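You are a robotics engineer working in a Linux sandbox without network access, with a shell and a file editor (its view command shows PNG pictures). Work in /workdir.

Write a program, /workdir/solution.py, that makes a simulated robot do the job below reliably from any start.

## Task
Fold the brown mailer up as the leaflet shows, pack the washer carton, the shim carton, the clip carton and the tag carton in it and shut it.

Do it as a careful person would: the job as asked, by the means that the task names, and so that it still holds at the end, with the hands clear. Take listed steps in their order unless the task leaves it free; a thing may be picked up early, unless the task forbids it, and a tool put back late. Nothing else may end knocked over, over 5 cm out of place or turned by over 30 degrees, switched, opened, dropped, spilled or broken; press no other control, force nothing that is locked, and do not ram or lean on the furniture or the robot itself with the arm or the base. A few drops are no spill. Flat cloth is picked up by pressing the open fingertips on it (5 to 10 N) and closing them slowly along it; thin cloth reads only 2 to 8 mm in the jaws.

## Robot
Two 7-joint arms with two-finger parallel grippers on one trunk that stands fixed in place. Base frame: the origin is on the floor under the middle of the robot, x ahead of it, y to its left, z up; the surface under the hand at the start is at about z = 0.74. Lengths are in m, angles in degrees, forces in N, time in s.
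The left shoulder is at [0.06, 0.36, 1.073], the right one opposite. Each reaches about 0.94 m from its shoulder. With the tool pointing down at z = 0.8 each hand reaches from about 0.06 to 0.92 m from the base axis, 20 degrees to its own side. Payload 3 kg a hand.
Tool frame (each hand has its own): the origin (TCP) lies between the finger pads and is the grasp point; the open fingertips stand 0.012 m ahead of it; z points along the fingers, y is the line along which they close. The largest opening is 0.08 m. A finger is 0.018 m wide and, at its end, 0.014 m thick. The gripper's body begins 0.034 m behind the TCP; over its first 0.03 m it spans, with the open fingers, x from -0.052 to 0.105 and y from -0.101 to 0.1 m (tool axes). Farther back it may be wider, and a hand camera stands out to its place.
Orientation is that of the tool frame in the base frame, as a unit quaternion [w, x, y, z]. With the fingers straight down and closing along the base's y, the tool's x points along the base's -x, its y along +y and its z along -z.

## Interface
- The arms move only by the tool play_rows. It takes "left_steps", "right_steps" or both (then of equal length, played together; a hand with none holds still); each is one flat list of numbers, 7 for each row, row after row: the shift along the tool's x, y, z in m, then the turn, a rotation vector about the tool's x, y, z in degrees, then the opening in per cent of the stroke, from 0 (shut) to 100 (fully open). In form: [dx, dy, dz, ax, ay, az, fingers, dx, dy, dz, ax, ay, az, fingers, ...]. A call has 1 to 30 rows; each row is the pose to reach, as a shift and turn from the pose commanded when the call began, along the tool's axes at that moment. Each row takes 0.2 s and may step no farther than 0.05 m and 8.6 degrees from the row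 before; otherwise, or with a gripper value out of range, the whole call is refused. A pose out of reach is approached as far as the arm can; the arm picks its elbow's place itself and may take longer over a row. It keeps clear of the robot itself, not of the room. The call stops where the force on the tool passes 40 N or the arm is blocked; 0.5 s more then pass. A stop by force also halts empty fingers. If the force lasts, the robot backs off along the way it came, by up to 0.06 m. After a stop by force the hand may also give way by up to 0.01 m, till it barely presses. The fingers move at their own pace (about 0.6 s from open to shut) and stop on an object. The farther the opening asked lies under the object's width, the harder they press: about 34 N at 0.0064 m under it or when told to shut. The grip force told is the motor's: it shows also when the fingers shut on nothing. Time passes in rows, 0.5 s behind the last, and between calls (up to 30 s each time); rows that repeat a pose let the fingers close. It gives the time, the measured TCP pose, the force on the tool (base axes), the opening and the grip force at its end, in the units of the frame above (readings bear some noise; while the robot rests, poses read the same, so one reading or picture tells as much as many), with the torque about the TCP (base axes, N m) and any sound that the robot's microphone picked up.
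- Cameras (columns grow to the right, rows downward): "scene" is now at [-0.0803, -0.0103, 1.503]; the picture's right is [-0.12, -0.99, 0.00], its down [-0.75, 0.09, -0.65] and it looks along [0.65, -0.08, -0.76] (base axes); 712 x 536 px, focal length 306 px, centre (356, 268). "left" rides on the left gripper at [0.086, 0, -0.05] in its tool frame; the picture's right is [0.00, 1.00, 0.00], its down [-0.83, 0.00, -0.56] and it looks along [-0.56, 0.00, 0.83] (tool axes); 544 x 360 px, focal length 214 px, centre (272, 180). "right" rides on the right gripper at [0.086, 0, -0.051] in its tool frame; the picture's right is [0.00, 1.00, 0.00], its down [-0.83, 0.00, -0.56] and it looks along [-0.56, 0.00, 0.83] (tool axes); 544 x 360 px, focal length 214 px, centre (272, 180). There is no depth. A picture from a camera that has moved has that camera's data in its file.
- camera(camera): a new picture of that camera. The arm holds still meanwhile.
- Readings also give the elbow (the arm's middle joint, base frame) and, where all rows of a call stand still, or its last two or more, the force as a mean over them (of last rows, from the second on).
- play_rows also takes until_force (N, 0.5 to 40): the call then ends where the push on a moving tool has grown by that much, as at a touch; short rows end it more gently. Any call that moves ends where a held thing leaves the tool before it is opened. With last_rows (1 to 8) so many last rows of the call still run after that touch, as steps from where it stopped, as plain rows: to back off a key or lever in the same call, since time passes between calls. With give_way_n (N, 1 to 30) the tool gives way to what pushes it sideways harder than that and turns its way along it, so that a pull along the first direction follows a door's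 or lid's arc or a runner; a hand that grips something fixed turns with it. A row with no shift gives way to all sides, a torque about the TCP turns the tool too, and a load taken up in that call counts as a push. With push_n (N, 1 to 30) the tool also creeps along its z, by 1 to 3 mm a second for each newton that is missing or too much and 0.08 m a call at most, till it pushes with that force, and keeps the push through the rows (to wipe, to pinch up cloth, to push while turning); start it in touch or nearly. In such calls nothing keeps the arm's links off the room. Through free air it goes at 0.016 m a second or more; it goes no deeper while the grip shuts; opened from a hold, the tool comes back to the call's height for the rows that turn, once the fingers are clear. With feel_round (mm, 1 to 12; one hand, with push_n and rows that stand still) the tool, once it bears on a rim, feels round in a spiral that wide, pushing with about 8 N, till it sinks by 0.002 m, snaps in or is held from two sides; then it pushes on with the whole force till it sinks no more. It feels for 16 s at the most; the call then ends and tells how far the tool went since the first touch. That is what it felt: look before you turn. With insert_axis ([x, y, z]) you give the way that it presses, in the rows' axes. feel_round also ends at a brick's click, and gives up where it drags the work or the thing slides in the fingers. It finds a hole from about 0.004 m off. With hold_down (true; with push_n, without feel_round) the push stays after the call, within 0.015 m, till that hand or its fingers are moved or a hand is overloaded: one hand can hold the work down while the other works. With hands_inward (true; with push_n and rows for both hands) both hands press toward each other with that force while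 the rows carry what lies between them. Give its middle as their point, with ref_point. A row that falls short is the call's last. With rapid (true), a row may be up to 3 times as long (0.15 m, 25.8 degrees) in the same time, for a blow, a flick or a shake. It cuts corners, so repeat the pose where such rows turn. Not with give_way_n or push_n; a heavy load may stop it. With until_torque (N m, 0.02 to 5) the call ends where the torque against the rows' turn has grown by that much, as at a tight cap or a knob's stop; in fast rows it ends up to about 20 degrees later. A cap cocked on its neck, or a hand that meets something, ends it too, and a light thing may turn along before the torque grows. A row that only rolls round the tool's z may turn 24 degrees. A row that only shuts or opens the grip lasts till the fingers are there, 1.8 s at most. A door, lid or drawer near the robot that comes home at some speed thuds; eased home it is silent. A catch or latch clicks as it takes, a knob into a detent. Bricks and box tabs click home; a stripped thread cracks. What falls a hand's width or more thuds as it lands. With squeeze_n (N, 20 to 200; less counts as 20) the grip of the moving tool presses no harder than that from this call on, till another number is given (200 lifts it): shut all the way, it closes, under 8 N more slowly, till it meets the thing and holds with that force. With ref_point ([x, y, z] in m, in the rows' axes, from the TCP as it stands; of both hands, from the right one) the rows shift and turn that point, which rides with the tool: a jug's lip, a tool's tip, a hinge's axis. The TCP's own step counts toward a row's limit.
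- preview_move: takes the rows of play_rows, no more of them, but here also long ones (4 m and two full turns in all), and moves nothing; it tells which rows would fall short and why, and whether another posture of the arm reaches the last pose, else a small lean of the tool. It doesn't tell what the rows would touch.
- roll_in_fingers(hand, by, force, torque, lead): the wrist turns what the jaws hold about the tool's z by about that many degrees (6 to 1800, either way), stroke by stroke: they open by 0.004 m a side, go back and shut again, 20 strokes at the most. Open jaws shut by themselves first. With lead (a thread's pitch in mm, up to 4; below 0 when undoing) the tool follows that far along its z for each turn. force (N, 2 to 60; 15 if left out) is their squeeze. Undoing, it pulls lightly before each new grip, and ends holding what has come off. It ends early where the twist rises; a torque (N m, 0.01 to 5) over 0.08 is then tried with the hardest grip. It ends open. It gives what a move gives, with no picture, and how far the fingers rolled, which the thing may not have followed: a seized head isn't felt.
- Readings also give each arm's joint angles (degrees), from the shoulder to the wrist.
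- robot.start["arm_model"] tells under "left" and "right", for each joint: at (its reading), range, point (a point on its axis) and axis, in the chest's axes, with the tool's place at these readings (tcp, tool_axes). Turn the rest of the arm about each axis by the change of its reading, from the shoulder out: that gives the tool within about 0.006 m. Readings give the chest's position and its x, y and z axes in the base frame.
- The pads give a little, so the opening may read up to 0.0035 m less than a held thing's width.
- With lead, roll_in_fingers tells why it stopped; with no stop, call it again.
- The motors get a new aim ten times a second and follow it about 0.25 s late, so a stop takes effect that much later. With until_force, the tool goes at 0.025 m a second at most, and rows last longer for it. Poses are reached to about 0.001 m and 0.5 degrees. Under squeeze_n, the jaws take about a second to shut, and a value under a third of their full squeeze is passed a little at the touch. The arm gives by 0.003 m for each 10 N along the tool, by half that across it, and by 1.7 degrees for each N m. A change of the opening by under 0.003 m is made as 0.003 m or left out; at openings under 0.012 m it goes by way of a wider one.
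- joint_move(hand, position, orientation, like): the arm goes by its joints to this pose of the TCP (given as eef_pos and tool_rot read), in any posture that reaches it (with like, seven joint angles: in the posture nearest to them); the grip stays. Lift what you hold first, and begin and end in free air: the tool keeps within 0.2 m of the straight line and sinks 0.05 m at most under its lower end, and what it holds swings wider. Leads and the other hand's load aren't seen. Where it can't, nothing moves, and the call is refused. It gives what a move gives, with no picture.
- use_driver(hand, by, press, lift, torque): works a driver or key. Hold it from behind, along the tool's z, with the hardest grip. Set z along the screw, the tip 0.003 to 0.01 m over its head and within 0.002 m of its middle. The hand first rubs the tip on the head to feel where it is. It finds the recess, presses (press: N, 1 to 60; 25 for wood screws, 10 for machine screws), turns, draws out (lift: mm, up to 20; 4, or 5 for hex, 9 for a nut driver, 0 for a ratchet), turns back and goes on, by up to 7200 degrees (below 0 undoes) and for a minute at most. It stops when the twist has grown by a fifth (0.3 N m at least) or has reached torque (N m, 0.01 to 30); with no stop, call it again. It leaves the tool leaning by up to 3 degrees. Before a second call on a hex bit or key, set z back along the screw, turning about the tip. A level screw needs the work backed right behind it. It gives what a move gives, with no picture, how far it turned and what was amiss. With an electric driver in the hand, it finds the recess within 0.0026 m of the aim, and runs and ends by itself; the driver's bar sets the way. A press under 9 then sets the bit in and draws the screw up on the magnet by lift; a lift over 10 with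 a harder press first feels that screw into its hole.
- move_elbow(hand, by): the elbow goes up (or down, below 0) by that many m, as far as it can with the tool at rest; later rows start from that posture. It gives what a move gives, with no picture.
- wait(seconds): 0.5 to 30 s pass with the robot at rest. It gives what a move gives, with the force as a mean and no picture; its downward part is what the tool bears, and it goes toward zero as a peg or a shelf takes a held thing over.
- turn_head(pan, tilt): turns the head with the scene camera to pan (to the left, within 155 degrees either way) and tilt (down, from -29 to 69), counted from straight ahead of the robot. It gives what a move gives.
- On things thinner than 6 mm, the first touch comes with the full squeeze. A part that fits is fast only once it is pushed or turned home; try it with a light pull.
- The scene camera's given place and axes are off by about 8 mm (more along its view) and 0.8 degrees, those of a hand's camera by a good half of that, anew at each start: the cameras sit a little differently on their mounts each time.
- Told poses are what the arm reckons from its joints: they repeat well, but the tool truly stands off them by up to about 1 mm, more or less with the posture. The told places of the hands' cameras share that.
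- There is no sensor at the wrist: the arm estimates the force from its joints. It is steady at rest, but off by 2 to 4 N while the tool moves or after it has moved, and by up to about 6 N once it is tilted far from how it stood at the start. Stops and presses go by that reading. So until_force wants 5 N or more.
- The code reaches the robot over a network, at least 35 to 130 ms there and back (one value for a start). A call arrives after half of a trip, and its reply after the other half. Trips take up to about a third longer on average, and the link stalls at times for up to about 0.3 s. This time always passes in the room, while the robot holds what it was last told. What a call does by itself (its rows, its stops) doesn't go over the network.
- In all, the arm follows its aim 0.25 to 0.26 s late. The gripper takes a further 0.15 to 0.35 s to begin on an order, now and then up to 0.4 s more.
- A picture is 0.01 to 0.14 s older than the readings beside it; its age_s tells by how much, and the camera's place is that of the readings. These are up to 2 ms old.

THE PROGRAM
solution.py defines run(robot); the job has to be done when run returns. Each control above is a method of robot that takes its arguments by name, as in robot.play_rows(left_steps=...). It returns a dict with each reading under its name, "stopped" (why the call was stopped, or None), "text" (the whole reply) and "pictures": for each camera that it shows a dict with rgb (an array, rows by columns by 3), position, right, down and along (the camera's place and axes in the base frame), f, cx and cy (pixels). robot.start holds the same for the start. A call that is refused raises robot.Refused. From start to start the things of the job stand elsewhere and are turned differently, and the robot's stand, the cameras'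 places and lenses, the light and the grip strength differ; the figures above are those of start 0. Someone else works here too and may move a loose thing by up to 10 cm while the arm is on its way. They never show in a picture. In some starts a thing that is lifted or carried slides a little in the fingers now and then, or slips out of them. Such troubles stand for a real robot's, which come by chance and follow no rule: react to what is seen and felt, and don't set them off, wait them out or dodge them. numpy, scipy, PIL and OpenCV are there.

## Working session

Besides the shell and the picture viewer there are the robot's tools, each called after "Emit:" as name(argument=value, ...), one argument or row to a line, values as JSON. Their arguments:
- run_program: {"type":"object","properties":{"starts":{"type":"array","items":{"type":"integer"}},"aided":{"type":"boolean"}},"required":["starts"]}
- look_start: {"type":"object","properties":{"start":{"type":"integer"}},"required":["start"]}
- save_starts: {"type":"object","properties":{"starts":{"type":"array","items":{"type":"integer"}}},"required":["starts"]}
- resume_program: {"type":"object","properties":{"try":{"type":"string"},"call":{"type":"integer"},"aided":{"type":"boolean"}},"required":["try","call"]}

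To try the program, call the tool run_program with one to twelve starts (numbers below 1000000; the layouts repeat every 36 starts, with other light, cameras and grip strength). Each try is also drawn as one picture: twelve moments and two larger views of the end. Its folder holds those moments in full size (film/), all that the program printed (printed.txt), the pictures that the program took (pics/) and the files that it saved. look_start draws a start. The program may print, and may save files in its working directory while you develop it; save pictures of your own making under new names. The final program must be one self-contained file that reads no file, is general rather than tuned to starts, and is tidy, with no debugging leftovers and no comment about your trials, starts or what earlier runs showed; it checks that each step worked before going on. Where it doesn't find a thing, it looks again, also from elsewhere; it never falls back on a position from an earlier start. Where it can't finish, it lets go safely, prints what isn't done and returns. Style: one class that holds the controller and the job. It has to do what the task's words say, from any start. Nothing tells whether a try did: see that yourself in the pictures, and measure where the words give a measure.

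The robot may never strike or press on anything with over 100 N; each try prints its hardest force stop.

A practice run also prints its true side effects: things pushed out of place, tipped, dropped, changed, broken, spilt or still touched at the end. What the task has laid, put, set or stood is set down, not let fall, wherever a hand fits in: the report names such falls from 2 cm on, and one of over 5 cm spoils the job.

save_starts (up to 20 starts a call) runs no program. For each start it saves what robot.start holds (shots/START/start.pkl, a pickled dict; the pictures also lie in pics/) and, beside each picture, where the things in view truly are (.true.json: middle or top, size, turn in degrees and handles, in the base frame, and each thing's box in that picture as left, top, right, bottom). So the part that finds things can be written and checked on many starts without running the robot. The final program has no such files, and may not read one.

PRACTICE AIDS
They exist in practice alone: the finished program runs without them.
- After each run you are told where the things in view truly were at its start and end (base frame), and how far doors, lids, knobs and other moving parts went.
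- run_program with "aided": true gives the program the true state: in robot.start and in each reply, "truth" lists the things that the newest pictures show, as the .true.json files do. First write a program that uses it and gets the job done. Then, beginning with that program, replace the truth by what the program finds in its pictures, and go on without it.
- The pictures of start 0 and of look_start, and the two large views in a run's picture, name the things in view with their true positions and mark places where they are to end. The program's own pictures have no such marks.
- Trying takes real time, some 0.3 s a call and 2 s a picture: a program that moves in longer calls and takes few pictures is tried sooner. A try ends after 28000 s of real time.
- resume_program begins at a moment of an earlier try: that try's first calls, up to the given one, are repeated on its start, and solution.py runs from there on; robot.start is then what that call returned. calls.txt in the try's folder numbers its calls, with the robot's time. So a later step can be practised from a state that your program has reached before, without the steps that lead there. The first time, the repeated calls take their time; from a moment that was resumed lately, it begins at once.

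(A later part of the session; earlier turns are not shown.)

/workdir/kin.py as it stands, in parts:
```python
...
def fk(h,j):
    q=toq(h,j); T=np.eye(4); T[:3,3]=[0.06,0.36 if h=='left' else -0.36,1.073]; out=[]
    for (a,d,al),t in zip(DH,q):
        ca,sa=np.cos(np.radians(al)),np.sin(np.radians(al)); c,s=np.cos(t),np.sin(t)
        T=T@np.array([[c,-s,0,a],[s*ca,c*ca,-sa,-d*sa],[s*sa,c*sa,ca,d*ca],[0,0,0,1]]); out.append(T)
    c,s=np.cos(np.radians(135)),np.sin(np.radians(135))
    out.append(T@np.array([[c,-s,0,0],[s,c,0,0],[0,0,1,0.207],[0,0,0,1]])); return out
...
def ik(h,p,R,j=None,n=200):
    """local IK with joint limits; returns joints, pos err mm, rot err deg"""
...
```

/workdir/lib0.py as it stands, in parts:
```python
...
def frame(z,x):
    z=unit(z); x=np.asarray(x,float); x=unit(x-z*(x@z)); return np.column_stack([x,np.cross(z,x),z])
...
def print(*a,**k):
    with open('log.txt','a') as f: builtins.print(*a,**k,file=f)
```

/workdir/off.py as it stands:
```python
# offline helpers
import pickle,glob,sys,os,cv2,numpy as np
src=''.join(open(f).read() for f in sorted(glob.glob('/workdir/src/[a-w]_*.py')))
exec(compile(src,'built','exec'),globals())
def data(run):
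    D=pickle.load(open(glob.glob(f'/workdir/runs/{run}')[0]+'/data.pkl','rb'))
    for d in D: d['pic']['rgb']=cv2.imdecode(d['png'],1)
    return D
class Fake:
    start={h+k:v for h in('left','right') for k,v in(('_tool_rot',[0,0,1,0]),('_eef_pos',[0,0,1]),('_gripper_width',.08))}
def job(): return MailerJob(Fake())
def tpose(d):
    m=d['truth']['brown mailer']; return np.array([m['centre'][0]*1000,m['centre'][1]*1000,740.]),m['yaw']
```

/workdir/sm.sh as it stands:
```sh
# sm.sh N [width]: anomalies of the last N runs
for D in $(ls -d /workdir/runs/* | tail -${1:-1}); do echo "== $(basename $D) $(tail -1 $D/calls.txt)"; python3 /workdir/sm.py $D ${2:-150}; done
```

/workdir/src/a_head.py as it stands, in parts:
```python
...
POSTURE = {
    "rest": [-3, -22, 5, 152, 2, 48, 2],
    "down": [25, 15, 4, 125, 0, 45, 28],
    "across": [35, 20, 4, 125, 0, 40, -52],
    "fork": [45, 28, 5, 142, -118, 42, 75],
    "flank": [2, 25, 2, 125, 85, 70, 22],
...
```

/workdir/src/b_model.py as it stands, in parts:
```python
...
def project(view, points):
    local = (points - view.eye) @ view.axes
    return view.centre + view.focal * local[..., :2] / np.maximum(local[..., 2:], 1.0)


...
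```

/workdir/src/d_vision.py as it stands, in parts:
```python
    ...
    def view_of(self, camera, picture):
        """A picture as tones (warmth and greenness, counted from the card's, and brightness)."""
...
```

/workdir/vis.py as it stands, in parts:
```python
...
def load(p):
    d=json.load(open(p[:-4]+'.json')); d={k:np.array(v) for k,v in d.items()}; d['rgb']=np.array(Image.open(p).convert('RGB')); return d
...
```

Emit:
run_program(
  starts=[16,23,9,21],
  aided=true,
)

```text
start 16: the program ran to its end; ended at 1127 s after 588 calls; force stops 1, the hardest at 45 N; side effects: none; picture: runs/072_start16/film.png
truly, at the start (base frame, m): brown mailer middle [0.655, -0.077, 0.741], turned -151.0 degrees; washer carton middle [0.874, 0.176, 0.749], turned 67.0 degrees; brown mailer inside top [0.657, -0.081, 0.743], turned -151.0 degrees; shim carton middle [0.648, 0.186, 0.749], turned -143.0 degrees; clip carton middle [0.51, -0.335, 0.749], turned 11.0 degrees; tag carton middle [0.656, -0.395, 0.749], turned -57.0 degrees; brown mailer right lid wing middle [0.647, -0.288, 0.741], turned to 0.0 degrees (shut 90.0, open 0.0); brown mailer right back ear middle [0.593, -0.214, 0.741], turned to 0.0 degrees (shut 90.0, open 0.0); knurled nut middle [0.588, -0.465, 0.749], turned -90.0 degrees; brown mailer lid middle [0.743, -0.234, 0.741], turned to -0.0 degrees (shut 90.0, open 0.0); clamp strap middle [0.663, -0.5, 0.746], turned -90.0 degrees; brown mailer tuck flap middle [0.785, -0.308, 0.741], turned to -0.0 degrees (shut 90.0, open 0.0); brown mailer right wall top middle [0.512, -0.158, 0.741], turned to -0.0 degrees (shut 90.0, open 0.0); brown mailer right inner wall middle [0.482, -0.175, 0.741], turned to 0.0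 degrees (shut 90.0, open 0.0); brown mailer right outer wall middle [0.542, -0.141, 0.741], turned to -0.0 degrees (shut 90.0, open 0.0); brown mailer back wall middle [0.7, -0.156, 0.741], turned to -0.0 degrees (shut 90.0, open 0.0)
truly, at the end (base frame, m): brown mailer inside top [0.548, -0.001, 0.743], turned -90.0 degrees; clip carton middle [0.549, -0.039, 0.752], turned 85.0 degrees; knurled nut middle [0.588, -0.465, 0.749], turned -90.0 degrees; thick washer middle [0.588, -0.535, 0.744], turned -90.0 degrees; brown mailer right wall top middle [0.545, -0.096, 0.805], turned to 89.1 degrees (shut 90.0, open 0.0); brown mailer left wall top middle [0.544, 0.094, 0.805], turned to 90.3 degrees (shut 90.0, open 0.0); clamp strap middle [0.663, -0.5, 0.746], turned -90.0 degrees; brown mailer right lid wing middle [0.544, -0.084, 0.793], turned to 99.7 degrees (shut 90.0, open 0.0); brown mailer left lid wing middle [0.543, 0.082, 0.793], turned to 100.0 degrees (shut 90.0, open 0.0); brown mailer left outer wall middle [0.544, 0.098, 0.773], turned to 89.6 degrees (shut 90.0, open 0.0); brown mailer right outer wall middle [0.545, -0.099, 0.773], turned to 89.6 degrees (shut 90.0, open 0.0)
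truly, parts that move: brown mailer right lid wing turns from 90 (shut) to 0 (open) degrees: 0 at the start, -9.6 to 168.6 on the way, 99.7 at the end; brown mailer right back ear turns from 90 (shut) to 0 (open) degrees: 0 at the start, -64.9 to 151.2 on the way, 89.5 at the end; brown mailer lid turns from 90 (shut) to 0 (open) degrees: -0 at the start, -73.9 to 88.6 on the way, 80.3 at the end; brown mailer tuck flap turns from 90 (shut) to 0 (open) degrees: -0 at the start, -2.3 to 112.9 on the way, 96.7 at the end; brown mailer right wall top turns from 90 (shut) to 0 (open) degrees: -0 at the start, -0 to 99.1 on the way, 89.1 at the end; brown mailer right inner wall turns from 90 (shut) to 0 (open) degrees: 0 at the start, 0 to 109.6 on the way, 90.2 at the end; brown mailer right outer wall turns from 90 (shut) to 0 (open) degrees: -0 at the start, -0 to 90.4 on the way, 89.6 at the end; brown mailer back wall turns from 90 (shut) to 0 (open) degrees: -0 at the start, -1.1 to 117.1 on the way, 88.7 at the end

start 23: the program ran to its end; ended at 821 s after 426 calls; force stops 0; side effects: none; picture: runs/072_start23/film.png
truly, at the start (base frame, m): brown mailer middle [0.6, 0.075, 0.741], turned -39.0 degrees; washer carton middle [0.534, 0.381, 0.749], turned -160.0 degrees; brown mailer inside top [0.603, 0.078, 0.743], turned -39.0 degrees; shim carton middle [0.784, 0.385, 0.749], turned -105.0 degrees; clip carton middle [0.507, -0.142, 0.749], turned -82.0 degrees; tag carton middle [0.605, -0.186, 0.749], turned 12.0 degrees; brown mailer right front ear middle [0.639, -0.07, 0.741], turned to -0.0 degrees (shut 90.0, open 0.0); knurled nut middle [0.588, -0.315, 0.749], turned -90.0 degrees; brown mailer left lid wing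 middle [0.626, 0.285, 0.741], turned to 0.0 degrees (shut 90.0, open 0.0); clamp strap middle [0.663, -0.35, 0.746], turned -90.0 degrees; brown mailer left back ear middle [0.561, 0.221, 0.741], turned to 0.0 degrees (shut 90.0, open 0.0); brown mailer front wall middle [0.544, 0.005, 0.741], turned to 0.0 degrees (shut 90.0, open 0.0); heel block middle [0.748, -0.32, 0.75], turned -90.0 degrees; thick washer middle [0.588, -0.385, 0.744], turned -90.0 degrees; brown mailer right wall top middle [0.729, -0.028, 0.741], turned to 0.0 degrees (shut 90.0, open 0.0); brown mailer right outer wall middle [0.702, -0.006, 0.741], turned to -0.0 degrees (shut 90.0, open 0.0)
truly, at the end (base frame, m): thick washer middle [0.588, -0.385, 0.744], turned -90.0 degrees; brown mailer left wall top middle [0.567, 0.19, 0.805], turned to 86.5 degrees (shut 90.0, open 0.0); knurled nut middle [0.588, -0.315, 0.749], turned -90.0 degrees; die holder middle [0.543, -0.56, 0.749], turned -90.0 degrees; brown mailer left outer wall middle [0.567, 0.193, 0.773], turned to 89.6 degrees (shut 90.0, open 0.0); brown mailer left inner wall middle [0.567, 0.186, 0.774], turned to 92.8 degrees (shut 90.0, open 0.0); brown mailer left lid wing middle [0.568, 0.178, 0.78], turned to 99.8 degrees (shut 90.0, open 0.0); clamp strap middle [0.663, -0.35, 0.746], turned -90.0 degrees; brown mailer front wall middle [0.507, 0.095, 0.773], turned to 90.0 degrees (shut 90.0, open 0.0); brown mailer lid middle [0.568, 0.095, 0.803], turned to 91.5 degrees (shut 90.0, open 0.0)
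truly, parts that move: brown mailer right front ear turns from 90 (shut) to 0 (open) degrees: -0 at the start, -0 to 153.6 on the way, 89.5 at the end; brown mailer left lid wing turns from 90 (shut) to 0 (open) degrees: 0 at the start, 0 to 168.8 on the way, 99.8 at the end; brown mailer left back ear turns from 90 (shut) to 0 (open) degrees: 0 at the start, -36.4 to 152.6 on the way, 89.5 at the end; brown mailer front wall turns from 90 (shut) to 0 (open) degrees: 0 at the start, 0 to 124.8 on the way, 90 at the end; brown mailer right wall top turns from 90 (shut) to 0 (open) degrees: 0 at the start, 0 to 98.5 on the way, 87.9 at the end; brown mailer right outer wall turns from 90 (shut) to 0 (open) degrees: -0 at the start, -0 to 90.4 on the way, 89.6 at the end; brown mailer right inner wall turns from 90 (shut) to 0 (open) degrees: 0 at the start, 0 to 116.3 on the way, 91.4 at the end; brown mailer left inner wall turns from 90 (shut) to 0 (open) degrees: -0 at the start, -0 to 119.2 on the way, 92.8 at the end

start 9: the program ran to its end; ended at 856 s after 456 calls; force stops 1, the hardest at 40 N; side effects: none; picture: runs/072_start9/film.png
truly, at the start (base frame, m): brown mailer middle [0.565, -0.026, 0.741], turned -96.0 degrees; washer carton middle [0.585, 0.307, 0.749], turned 127.0 degrees; brown mailer inside top [0.569, -0.027, 0.743], turned -96.0 degrees; shim carton middle [0.672, 0.283, 0.749], turned -81.0 degrees; clip carton middle [0.752, -0.299, 0.749], turned -58.0 degrees; tag carton middle [0.586, -0.351, 0.749], turned 4.0 degrees; brown mailer right inner wall middle [0.545, -0.224, 0.741], turned to 0.0 degrees (shut 90.0, open 0.0); brown mailer right wall top middle [0.549, -0.19, 0.741], turned to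 0.0 degrees (shut 90.0, open 0.0); brown mailer right outer wall middle [0.552, -0.156, 0.741], turned to -0.0 degrees (shut 90.0, open 0.0); brown mailer left inner wall middle [0.586, 0.172, 0.741], turned to 0.0 degrees (shut 90.0, open 0.0); knurled nut middle [0.588, -0.415, 0.749], turned -90.0 degrees; brown mailer right back ear middle [0.642, -0.156, 0.741], turned to 0.0 degrees (shut 90.0, open 0.0); brown mailer left wall top middle [0.582, 0.138, 0.741], turned to 0.0 degrees (shut 90.0, open 0.0); brown mailer right front ear middle [0.464, -0.138, 0.741], turned to -0.0 degrees (shut 90.0, open 0.0); brown mailer left outer wall middle [0.579, 0.103, 0.741], turned to -0.0 degrees (shut 90.0, open 0.0); brown mailer left front ear middle [0.489, 0.103, 0.741], turned to -0.0 degrees (shut 90.0, open 0.0)
truly, at the end (base frame, m): knurled nut middle [0.588, -0.415, 0.749], turned -90.0 degrees; thick washer middle [0.588, -0.485, 0.744], turned -90.0 degrees; clamp strap middle [0.663, -0.45, 0.746], turned -90.0 degrees; brown mailer right wall top middle [0.545, -0.097, 0.805], turned to 86.9 degrees (shut 90.0, open 0.0); brown mailer left wall top middle [0.555, 0.093, 0.805], turned to 84.6 degrees (shut 90.0, open 0.0); die holder middle [0.543, -0.66, 0.749], turned -90.0 degrees; brown mailer right outer wall middle [0.544, -0.1, 0.773], turned to 89.6 degrees (shut 90.0, open 0.0); brown mailer right inner wall middle [0.545, -0.093, 0.774], turned to 92.4 degrees (shut 90.0, open 0.0); brown mailer left outer wall middle [0.555, 0.097, 0.773], turned to 89.6 degrees (shut 90.0, open 0.0); brown mailer right lid wing middle [0.547, -0.085, 0.78], turned to 98.8 degrees (shut 90.0, open 0.0)
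truly, parts that move: brown mailer right inner wall turns from 90 (shut) to 0 (open) degrees: 0 at the start, 0 to 119.7 on the way, 92.4 at the end; brown mailer right wall top turns from 90 (shut) to 0 (open) degrees: 0 at the start, 0 to 99.3 on the way, 86.9 at the end; brown mailer right outer wall turns from 90 (shut) to 0 (open) degrees: -0 at the start, -0 to 90.4 on the way, 89.6 at the end; brown mailer left inner wall turns from 90 (shut) to 0 (open) degrees: 0 at the start, 0 to 120.2 on the way, 94.7 at the end; brown mailer right back ear turns from 90 (shut) to 0 (open) degrees: 0 at the start, -70.4 to 156 on the way, 89.5 at the end; brown mailer left wall top turns from 90 (shut) to 0 (open) degrees: 0 at the start, 0 to 99.4 on the way, 84.6 at the end; brown mailer right front ear turns from 90 (shut) to 0 (open) degrees: -0 at the start, -0 to 152 on the way, 89.5 at the end; brown mailer left outer wall turns from 90 (shut) to 0 (open) degrees: -0 at the start, -0 to 90.4 on the way, 89.6 at the end

start 21: the program ran to its end; ended at 810 s after 423 calls; force stops 0; side effects: none; picture: runs/072_start21/film.png
truly, at the start (base frame, m): brown mailer middle [0.56, -0.156, 0.741], turned -89.0 degrees; washer carton middle [0.611, 0.206, 0.749], turned -136.0 degrees; brown mailer inside top [0.564, -0.155, 0.743], turned -89.0 degrees; shim carton middle [0.459, 0.178, 0.749], turned -55.0 degrees; clip carton middle [0.423, -0.363, 0.749], turned 102.0 degrees; tag carton middle [0.765, -0.331, 0.749], turned -2.0 degrees; brown mailer left inner wall middle [0.555, 0.044, 0.741], turned to 0.0 degrees (shut 90.0, open 0.0); brown mailer left wall top middle [0.556, 0.009, 0.741], turned to 0.0 degrees (shut 90.0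, open 0.0); brown mailer left outer wall middle [0.556, -0.026, 0.741], turned to -0.0 degrees (shut 90.0, open 0.0); brown mailer left front ear middle [0.467, -0.037, 0.741], turned to -0.0 degrees (shut 90.0, open 0.0); brown mailer left back ear middle [0.646, -0.032, 0.741], turned to 0.0 degrees (shut 90.0, open 0.0); brown mailer right inner wall middle [0.565, -0.355, 0.741], turned to 0.0 degrees (shut 90.0, open 0.0); brown mailer right wall top middle [0.564, -0.32, 0.741], turned to 0.0 degrees (shut 90.0, open 0.0); brown mailer right outer wall middle [0.563, -0.285, 0.741], turned to -0.0 degrees (shut 90.0, open 0.0); knurled nut middle [0.538, -0.515, 0.749], turned -90.0 degrees; brown mailer right back ear middle [0.652, -0.274, 0.741], turned to 0.0 degrees (shut 90.0, open 0.0)
truly, at the end (base frame, m): knurled nut middle [0.538, -0.515, 0.749], turned -90.0 degrees; thick washer middle [0.538, -0.585, 0.744], turned -90.0 degrees; clamp strap middle [0.613, -0.55, 0.746], turned -90.0 degrees; brown mailer left wall top middle [0.509, 0.095, 0.805], turned to 86.3 degrees (shut 90.0, open 0.0); brown mailer right wall top middle [0.512, -0.096, 0.805], turned to 88.1 degrees (shut 90.0, open 0.0); brown mailer left outer wall middle [0.509, 0.098, 0.773], turned to 89.6 degrees (shut 90.0, open 0.0); brown mailer right outer wall middle [0.512, -0.099, 0.773], turned to 89.6 degrees (shut 90.0, open 0.0); brown mailer right inner wall middle [0.512, -0.092, 0.774], turned to 91.3 degrees (shut 90.0, open 0.0); brown mailer left lid wing middle [0.511, 0.083, 0.78], turned to 99.0 degrees (shut 90.0, open 0.0); brown mailer right lid wing middle [0.514, -0.084, 0.78], turned to 99.0 degrees (shut 90.0, open 0.0)
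truly, parts that move: brown mailer left inner wall turns from 90 (shut) to 0 (open) degrees: 0 at the start, 0 to 119.8 on the way, 93.1 at the end; brown mailer left wall top turns from 90 (shut) to 0 (open) degrees: 0 at the start, 0 to 99.2 on the way, 86.3 at the end; brown mailer left outer wall turns from 90 (shut) to 0 (open) degrees: -0 at the start, -0.2 to 90.4 on the way, 89.6 at the end; brown mailer left front ear turns from 90 (shut) to 0 (open) degrees: -0 at the start, -0 to 152.6 on the way, 89.5 at the end; brown mailer left back ear turns from 90 (shut) to 0 (open) degrees: 0 at the start, -37.2 to 155.6 on the way, 89.5 at the end; brown mailer right inner wall turns from 90 (shut) to 0 (open) degrees: 0 at the start, 0 to 119.5 on the way, 91.3 at the end; brown mailer right wall top turns from 90 (shut) to 0 (open) degrees: 0 at the start, 0 to 99.2 on the way, 88.1 at the end; brown mailer right outer wall turns from 90 (shut) to 0 (open) degrees: -0 at the start, -0 to 90.4 on the way, 89.6 at the end
```

```bash
cd /workdir; sh sm.sh 4 200
```

```text
== 072_start16 588 1127.0 s joint_move
lock1 #157 True rwt=90 | lock-1 #207 True lwt=88 rwt=90 |    note #224 pick_up: {'the left forearm leant on something, up to 16 N': ''} |    note #228 carry: {'stopped in row 4 (left hand)': 'passed its limit at 45 N'} | Setback: stopped in row 4 (left hand): passed its limit at 45 N ['carry', 'move', 'move'] |    note #229 carry: {'stopped in row 2 (left hand)': "changed by as much as was asked; the commanded pose now lies on the row's line, as far along as the tool got"} |    locate FAIL (np.int64(76), 0) err[-24.4, 36.2] 24.2 | stow shim #236 c[-16, 23, 34] 85 t90 m[24, -36, 1] | Setback: the mailer has been moved ['packing', 'stow', 'confirm_place'] | 485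 #259 recover[]->None | m[0, -2, 1] -0 t0 liw=86 low=90 lwt=94 l=-24 rbe=90 riw=90 row=90 rwt=90 | stow washer #279 c[-35, -32, 12] -0 t0 m[1, -3, 1] | stow clip #297 c[34, 19, 12] -1 t0 m[-1, -2, 1] | stow tag #315 c[35, -29, 12] -1 t0 m[0, -2, 1] | 609 #334 slide_box[]->None | m[0, -2, 1] -0 t0 liw=87 low=90 lwt=93 l=-22 rbe=90 riw=90 row=90 rwt=90 | shut #426  | shut #431 llw=100 l=72 rlw=100 tf=100 | read lid 72/72 | read lid 74/72 | shut #456 llw=100 l=78 rlw=100 tf=97 | read lid 74/76 | read lid 77/76 | shut #482 llw=100 l=77 rlw=100 tf=98 | read lid 76/77 | read lid 78/77 | shut #507 llw=100 l=79 rlw=100 tf=97 | read lid 78/78 | read lid 80/78 | shut #532 llw=100 l=80 rlw=100 tf=97 | read lid 78/79 | read lid 81/79 | shut #556 llw=100 l=79 rlw=100 tf=97 | read lid 79/79 | read lid 81/79 | shut #580 llw=100 l=82 rlw=100 tf=96 | STAGE 14 False #581 | Not done: shutting the lid
  least agree 53
== 072_start21 423 809.9 s joint_move
lock1 #177 True rwt=89 | lock-1 #227 True lwt=88 rwt=89 | stow washer #256 c[-36, 16, 12] 1 t0 m[0, -3, 1] |    note #264 pick_up: {'the left forearm leant on something, up to 6 N': ''} |    note #265 carry: {'the left forearm leant on something, up to 4 N': ''} | stow shim #274 c[-33, -30, 12] 0 t0 m[0, -3, 1] | stow clip #293 c[35, 16, 12] 0 t0 m[0, -3, 1] | stow tag #311 c[36, -27, 12] 0 t0 m[0, -3, 1] | shut #403  | shut #410 llw=99 l=92 rlw=99 tf=88 | read lid 86/92 | read lid 90/92 | The mailer is packed and shut.
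  least agree 51
== 072_start23 426 820.9 s joint_move
lock1 #175 True rwt=89 | lock-1 #229 True lwt=89 rwt=89 | stow washer #258 c[-36, 16, 12] -0 t0 m[-2, -3, 1] | stow tag #277 c[-37, -31, 12] -0 t0 m[-2, -3, 1] | stow shim #295 c[34, 17, 12] 0 t0 m[-1, -3, 1] | stow clip #314 c[33, -29, 12] -0 t0 m[-1, -3, 1] | shut #407  | shut #413 llw=100 l=92 rlw=99 tf=88 | read lid 86/92 | read lid 90/92 | The mailer is packed and shut.
  least agree 50
== 072_start9 456 855.5 s joint_move
   note #179 lock_side: {'stopped in row 1 (left hand)': 'passed its limit at 40 N'} | Setback: stopped in row 1 (left hand): passed its limit at 40 N ['side_wall', 'lock_side', 'move', 'move'] | 338 #185 recover[]->None hold[-1.0, -58.9, 50.3] | m[0, 0, 2] 0 t0 bw=86 fw=90 lbe=-35 rfe=90 riw=104 | lock1 #207 True rwt=88 | lock-1 #261 True lwt=87 rwt=88 |    note #278 pick_up: {'the left forearm leant on something, up to 7 N': ''} | stow washer #290 c[-36, 20, 12] 3 t0 m[-1, -2, 1] | stow shim #308 c[-35, -26, 12] 1 t0 m[-1, -2, 1] | stow clip #327 c[36, 16, 12] -0 t0 m[0, -1, 1] | stow tag #345 c[36, -32, 12] 1 t0 m[0, -1, 1] | shut #436  | shut #443 llw=100 l=92 rlw=99 tf=88 | read lid 86/92 | read lid 90/92 | The mailer is packed and shut.
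  least agree 35
```

```bash
cd /workdir; grep -n -A14 "STAGE 7" runs/072_start16/log.txt | cut -c1-200; grep -B3 -A6 "forearm" runs/072_start21/log.txt runs/072_start9/log.txt | cut -d/ -f3- | cut -c1-200; grep "park\[" runs/072_start16/log.txt runs/072_start21/log.txt runs/072_start9/log.txt| cut -c1-120; cat runs/072_start16/printed.txt | head; ls runs/072_start16
```

```text
52:STAGE 7 True #219
53-   locate 5.6 bare/agree 0/196 err[2.8, 5.1] -0.3
54-   spot shim 0.97 [0.8 2.1] 0
55-   note #224 pick_up: {'the left forearm leant on something, up to 16 N': ''}
56-   note #228 carry: {'stopped in row 4 (left hand)': 'the force on the tool passed its limit at 45 N (the readings are from after the stop)'}
57-Setback: stopped in row 4 (left hand): the force on the tool passed its limit at 45 N (the readings are from after the stop); the commanded pose is now the measured one ['carry', 'move', 'move']
58-   note #229 carry: {'stopped in row 2 (left hand)': "the force on the tool changed by as much as was asked; the commanded pose now lies on the row's line, as far along as the tool got"}
59-   locate FAIL (np.int64(76), 0) err[-24.4, 36.2] 24.2
60-451 #236 stow['shim', -35, 8, 11]->None c[-16, 23, 34] 85 t90 | m[24, -36, 1] -24 t0 bw=89 fw=90 lbe=90 lfe=90 liw=86 low=90 lwt=94 l=-24
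61-STAGE 8 True #236
62-   spot washer 0.96 [ 3.4 -0.7] 0
63-468 #247 park['washer']->None c[-183, 242, 9] 90 t0 | m[24, -36, 1] -24 t0 bw=89 lbe=90 liw=86 lwt=94 l=-24
64-   locate 90.3 bare/agree 0/167 err[0.2, 4.7] -0.2
65-Setback: the mailer has been moved ['packing', 'stow', 'confirm_place']
66-   match 0.83
log.txt-STAGE 8 True #256
log.txt-   locate 3.6 bare/agree 0/193 err[3.0, 3.7] 0.1
log.txt-   spot shim 0.97 [-0.2  2.9] 0
log.txt:   note #264 pick_up: {'the left forearm leant on something, up to 6 N': ''}
log.txt:   note #265 carry: {'the left forearm leant on something, up to 4 N': ''}
log.txt-   locate 1.6 bare/agree 0/194 err[-0.5, 2.6] -0.3
log.txt-520 #274 stow['shim', -35, -32, 4]->None c[-33, -30, 12] 0 t0 | m[0, -3, 1] 0 t0 bw=90 fw=90 lbe=90 liw=91 low=90 lwt=88 l=-21
log.txt-STAGE 9 True #274
log.txt-   locate 3.8 bare/agree 0/193 err[3.0, 4.0] -0.3
log.txt-   spot clip 0.96 [0.3 1.9] 0
log.txt-   locate 1.4 bare/agree 0/152 err[0.2, 3.4] -0.1
--
log.txt-STAGE 7 True #273
log.txt-   locate 3.8 bare/agree 0/195 err[1.7, 3.3] 0.2
log.txt-   spot washer 0.92 [ 0.8 -0.1] -1
log.txt:   note #278 pick_up: {'the left forearm leant on something, up to 7 N': ''}
log.txt-   locate 6.8 bare/agree 0/160 err[1.2, 2.0] 0.3
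log.txt-544 #290 stow['washer', -35, 8, 11]->None c[-36, 20, 12] 3 t0 | m[-1, -2, 1] -0 t0 bw=90 fw=90 lbe=90 liw=93 low=90 lwt=87 l=-24
log.txt-STAGE 8 True #290
log.txt-   locate 0.5 bare/agree 0/187 err[1.4, 2.0] 0.2
log.txt-   spot shim 0.97 [ 1.6 -0. ] 0
log.txt-   locate 0.4 bare/agree 0/166 err[1.2, 1.7] 0.3
runs/072_start16/log.txt:52 #31 park['shim']->None c[-220, -188, 9] -29 t0 | m[0, -2, 1] -0 t0 
runs/072_start16/log.txt:104 #61 park['clip']->None c[367, -28, 9] -90 t0 | m[-2, -2, 2] 0 t0 
runs/072_start16/log.txt:468 #247 park['washer']->None c[-183, 242, 9] 90 t0 | m[24, -36, 1] -24 t0 bw=89 lbe=90 liw=86 
runs/072_start21/log.txt:54 #31 park['washer']->None c[-360, 158, 9] 89 t0 | m[1, 0, 1] -0 t0 
runs/072_start21/log.txt:72 #42 park['shim']->None c[-290, 222, 9] 89 t0 | m[1, 0, 1] -0 t0 
runs/072_start21/log.txt:123 #72 park['clip']->None c[369, -53, 9] -90 t0 | m[2, -2, 2] 0 t0 
runs/072_start9/log.txt:78 #48 park['clip']->None c[297, 221, 9] 90 t0 | m[-1, -1, 2] -0 t0 
runs/072_start9/log.txt:99 #60 park['shim']->None c[-280, 220, 9] 90 t0 | m[-1, -1, 2] -0 t0 
runs/072_start9/log.txt:120 #72 park['tag']->None c[367, -30, 9] 90 t0 | m[-1, -1, 2] -0 t0 
runs/072_start9/log.txt:142 #84 park['washer']->None c[-212, 220, 9] 90 t0 | m[-1, -1, 2] -0 t0 
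calls.txt
data.pkl
film
film.png
log.txt
pics
printed.txt
solution.py
states.txt
```

View /workdir/runs/072_start16/film.png

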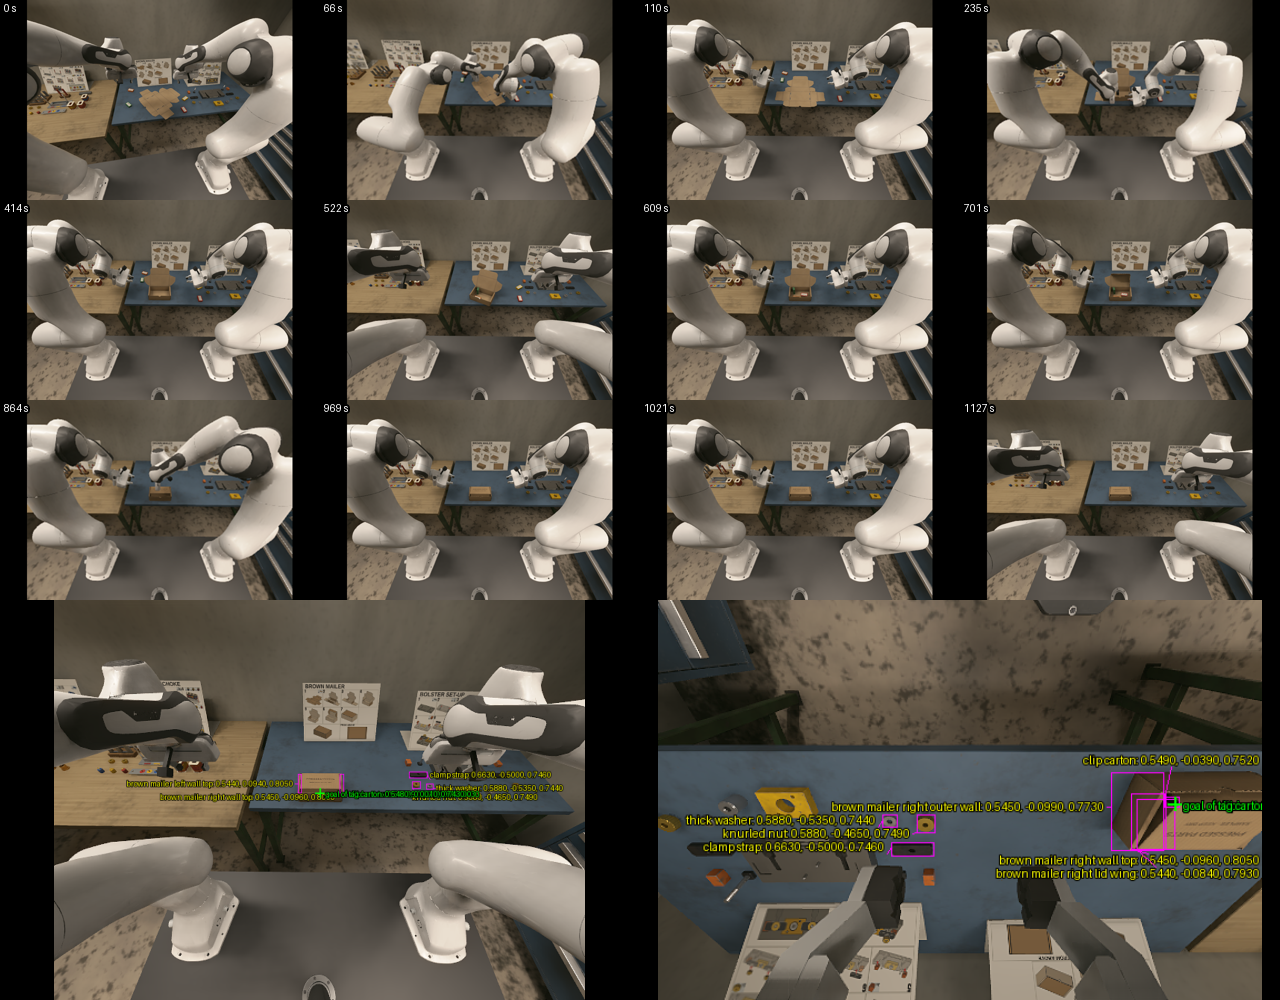

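```bash
cd /workdir; python3 - <<'E'
from off import *
import kin
for r,n in (('072_start16',224),('072_start21',264),('072_start9',278)):
    D=data(r)
    for i,d in enumerate(D):
        if n-6<d['n']<n+9:
            T=d['truth']; print(r,i,d['n'],d['tag'][:30],np.round(d['origin']),{k[:4]:(np.round(np.array(T[k]['centre'][:2])*1000).astype(int).tolist(),T[k]['yaw']) for k in T if 'carton' in k and T[k]['centre'][1]>.1},np.round(np.array(d['pic']['position'])*1000))
E
sed -n '220,231p' runs/072_start16/calls.txt; sed -n '260,267p' runs/072_start21/calls.txt
```

```text
072_start16 31 220 stow<g<packing<persist [555.   5. 740.] {'wash': ([874, 176], 67.0), 'shim': ([757, 192], -180.0)} [ -83.   -0. 1499.]
072_start16 32 223 pick_up<stow<g<packing [555.   5. 740.] {'wash': ([874, 176], 67.0), 'shim': ([757, 192], -180.0)} [761.  95. 885.]
072_start21 36 261 pick_up<stow<g<packing [507.   2. 740.] {'shim': ([775, 140], 0.0)} [776.  50. 885.]
072_start9 36 274 stow<g<packing<persist [551.   1. 740.] {'wash': ([762, 212], 180.0), 'shim': ([762, 280], 0.0)} [ -82.   -0. 1499.]
072_start9 37 277 pick_up<stow<g<packing [551.   1. 740.] {'wash': ([762, 212], 180.0), 'shim': ([762, 280], 0.0)} [765. 114. 884.]
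220 423.0 s camera
221 426.3 s joint_move
222 428.1 s play_rows
223 428.2 s camera
224 429.4 s play_rows
225 430.7 s play_rows
226 433.1 s play_rows
227 439.6 s play_rows
228 441.1 s play_rows
229 442.2 s play_rows
230 444.2 s play_rows
231 445.3 s play_rows
260 494.9 s play_rows
261 495.0 s camera
262 496.0 s play_rows
263 497.4 s play_rows
264 500.1 s play_rows
265 506.8 s play_rows
266 508.6 s play_rows
267 509.5 s play_rows
```

```bash
cd /workdir; sed -n '/STAGE 1 /,/STAGE 6 /p' runs/072_start9/log.txt | cut -c1-170; sed -n '168,182p' runs/072_start9/calls.txt | tr '\n' ';'
```

```text
STAGE 1 True #102
   locate 1.9 bare/agree 0/164 err[0.4, 0.3] -0.0
195 #110 raise_back[]->None hold[-1.0, -59.5, 49.9] | m[0, -4, 1] -1 t0 bw=121 fw=78 l=-35
233 #131 crease_back[]->None hold[-1.0, -59.5, 49.9] | m[0, 1, 2] 0 t0 bw=94 fw=66 rbe=-39
   locate 1.0 bare/agree 0/67 err[0.5, -0.7] -0.1
   read back=87/88 lid=-15/-18
STAGE 2 True #136
   locate 1.2 bare/agree 0/53 err[1.0, -0.9] 0.1
   read back ear+=-39/-39
   read front ear+=0/0
264 #145 fold_ear[1, 1]->None hold[-1.0, -60.0, 50.1] | m[0, 0, 2] -0 t0 fw=90 rbe=87
281 #151 fold_ear[1, -1]->None hold[-1.0, -60.0, 50.1] | m[0, 1, 2] -0 t0 bw=88 fw=90 rbe=87 rfe=89
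   locate 1.0 bare/agree 0/65 err[0.7, -0.9] 0.1
   read back ear+=87/87
   read front ear+=90/89
STAGE 3 True #155
298 #161 raise_side[1]->None hold[-1.0, -60.0, 50.2] | m[-1, 1, 2] -0 t0 bw=88 fw=90 lbe=-35 rfe=89
   read side+=42/83
   note #179 lock_side: {'stopped in row 1 (left hand)': 'the force on the tool passed its limit at 40 N (the readings are from after the stop)'}
Setback: stopped in row 1 (left hand): the force on the tool passed its limit at 40 N (the readings are from after the stop); the commanded pose is now the measured one [
   locate 1.3 bare/agree 0/35 err[-0.3, -0.5] -0.0
338 #185 recover[]->None hold[-1.0, -58.9, 50.3] | m[0, 0, 2] 0 t0 bw=86 fw=90 lbe=-35 rfe=90 riw=104
   read side+=90/90
   note #203 lock_side: {'heard': 'click, click'}
379 #207 lock_side[1]->True hold[-1.0, -58.9, 50.3] | m[0, 0, 2] 0 t0 bw=88 fw=90 lbe=-35 riw=91 row=90 rwt=88
STAGE 4 True #207
   locate 4.8 bare/agree 0/54 err[-0.2, 3.4] 0.5
   read back ear-=-36/-35
   read front ear-=0/0
415 #222 fold_ear[-1, 1]->None hold[1.0, 69.3, 53.7] | m[0, -3, 2] -0 t0 fw=90 lbe=89 rbe=90 riw=91 row=90 rwt=88
433 #228 fold_ear[-1, -1]->None hold[1.0, 69.3, 53.7] | m[0, -3, 2] -0 t0 fw=90 lbe=89 lfe=86 rbe=90 riw=91 row=90 rwt=88
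   locate 4.7 bare/agree 0/102 err[0.6, 3.0] -0.1
   read back ear-=90/89
   read front ear-=87/86
STAGE 5 True #232
450 #238 raise_side[-1]->None hold[1.0, 68.7, 53.6] | m[0, 0, 2] 0 t0 bw=90 fw=90 low=41 rbe=90 riw=91 row=90 rwt=88
   read side-=42/41
   note #257 lock_side: {'heard': 'click, click'}
493 #261 lock_side[-1]->True hold[1.0, 68.7, 53.6] | m[0, 0, 2] 0 t0 bw=89 fw=90 liw=92 low=90 lwt=87 rbe=90 riw=91 row=90 rwt=88
STAGE 6 True #261
168 308.9 s play_rows;169 311.2 s play_rows;170 313.3 s play_rows;171 315.7 s play_rows;172 317.5 s play_rows;173 319.4 s play_rows;174 321.2 s play_rows;175 323.4 s play_rows;176 325.1 s play_rows;177 326.9 s play_rows;178 328.7 s play_rows;179 329.8 s play_rows;180 331.9 s play_rows;181 333.9 s play_rows;182 334.7 s play_rows;
```

```bash
cd /workdir; python3 - <<'E'
from off import *
import kin
s=pickle.load(open('shots/0/start.pkl','rb')); j=job(); p=s['pictures']['scene']; v=j.view_of('scene',p)
im=cv2.resize(p['rgb'][...,::-1].copy(),None,fx=2,fy=2,interpolation=cv2.INTER_CUBIC)
for h in('left','right'):
    F=kin.fk(h,s[h+'_joint angles']); W=F[5][:3,3]*1000; ax=F[5][:3,2]; print(h,W,ax)
    for t in range(-150,151,25):
        q=project(v,(W+t*ax)[None])[0]*2+.5; cv2.circle(im,tuple(q.astype(int)),3 if t%50 else 4,(0,255,0) if t>0 else (0,0,255) if t<0 else (255,0,0),-1)
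cv2.imwrite('m1.png',im[:620,200:1424])
j.origin=np.array([551,1,740.]);j.yaw=-90
for tcp in ([762,212,761],[757,192,761],[775,140,761]):
  for x in (-Y,Y):
    R=frame(-Z,x); q,e,_=kin.ik('left',np.array(tcp)/1000,R,POSTURE['down']); F=kin.fk('left',q); print(np.round(q),np.round(F[5][:3,3]*1000),np.round(F[5][:3,2],2),np.round(F[3][:3,3]*1000))
E
```

```text
left [ 541.09225738  190.73290177 1212.36113604] [-3.45011131e-01 -9.38598578e-01  1.70184341e-04]
right [ 385.30687135 -303.82119317 1214.53727564] [ 1.38328239e-01 -9.90386438e-01 -4.36365916e-05]
[ 22.  55. -12.  82.  14.  44.  94.] [674. 219. 968.] [-0.07 -1.    0.  ] [ 351.  263. 1186.]
[  3.  55.  11.  82. -14.  44. -71.] [679. 241. 968.] [-0.33 -0.95 -0.  ] [ 365.  329. 1187.]
[ 23.  55. -12.  82.  14.  44.  96.] [669. 201. 968.] [-0.11 -0.99  0.  ] [ 348.  256. 1187.]
[  4.  55.  12.  82. -14.  44. -69.] [675. 223. 968.] [-0.36 -0.93 -0.  ] [ 364.  321. 1187.]
[ 25.  61. -12.  70.  13.  50. 101.] [689. 157. 968.] [-0.19 -0.98  0.  ] [ 353.  240. 1154.]
[  9.  61.  12.  70. -14.  50. -66.] [694. 175. 968.] [-0.4  -0.92 -0.  ] [ 370.  295. 1154.]
```

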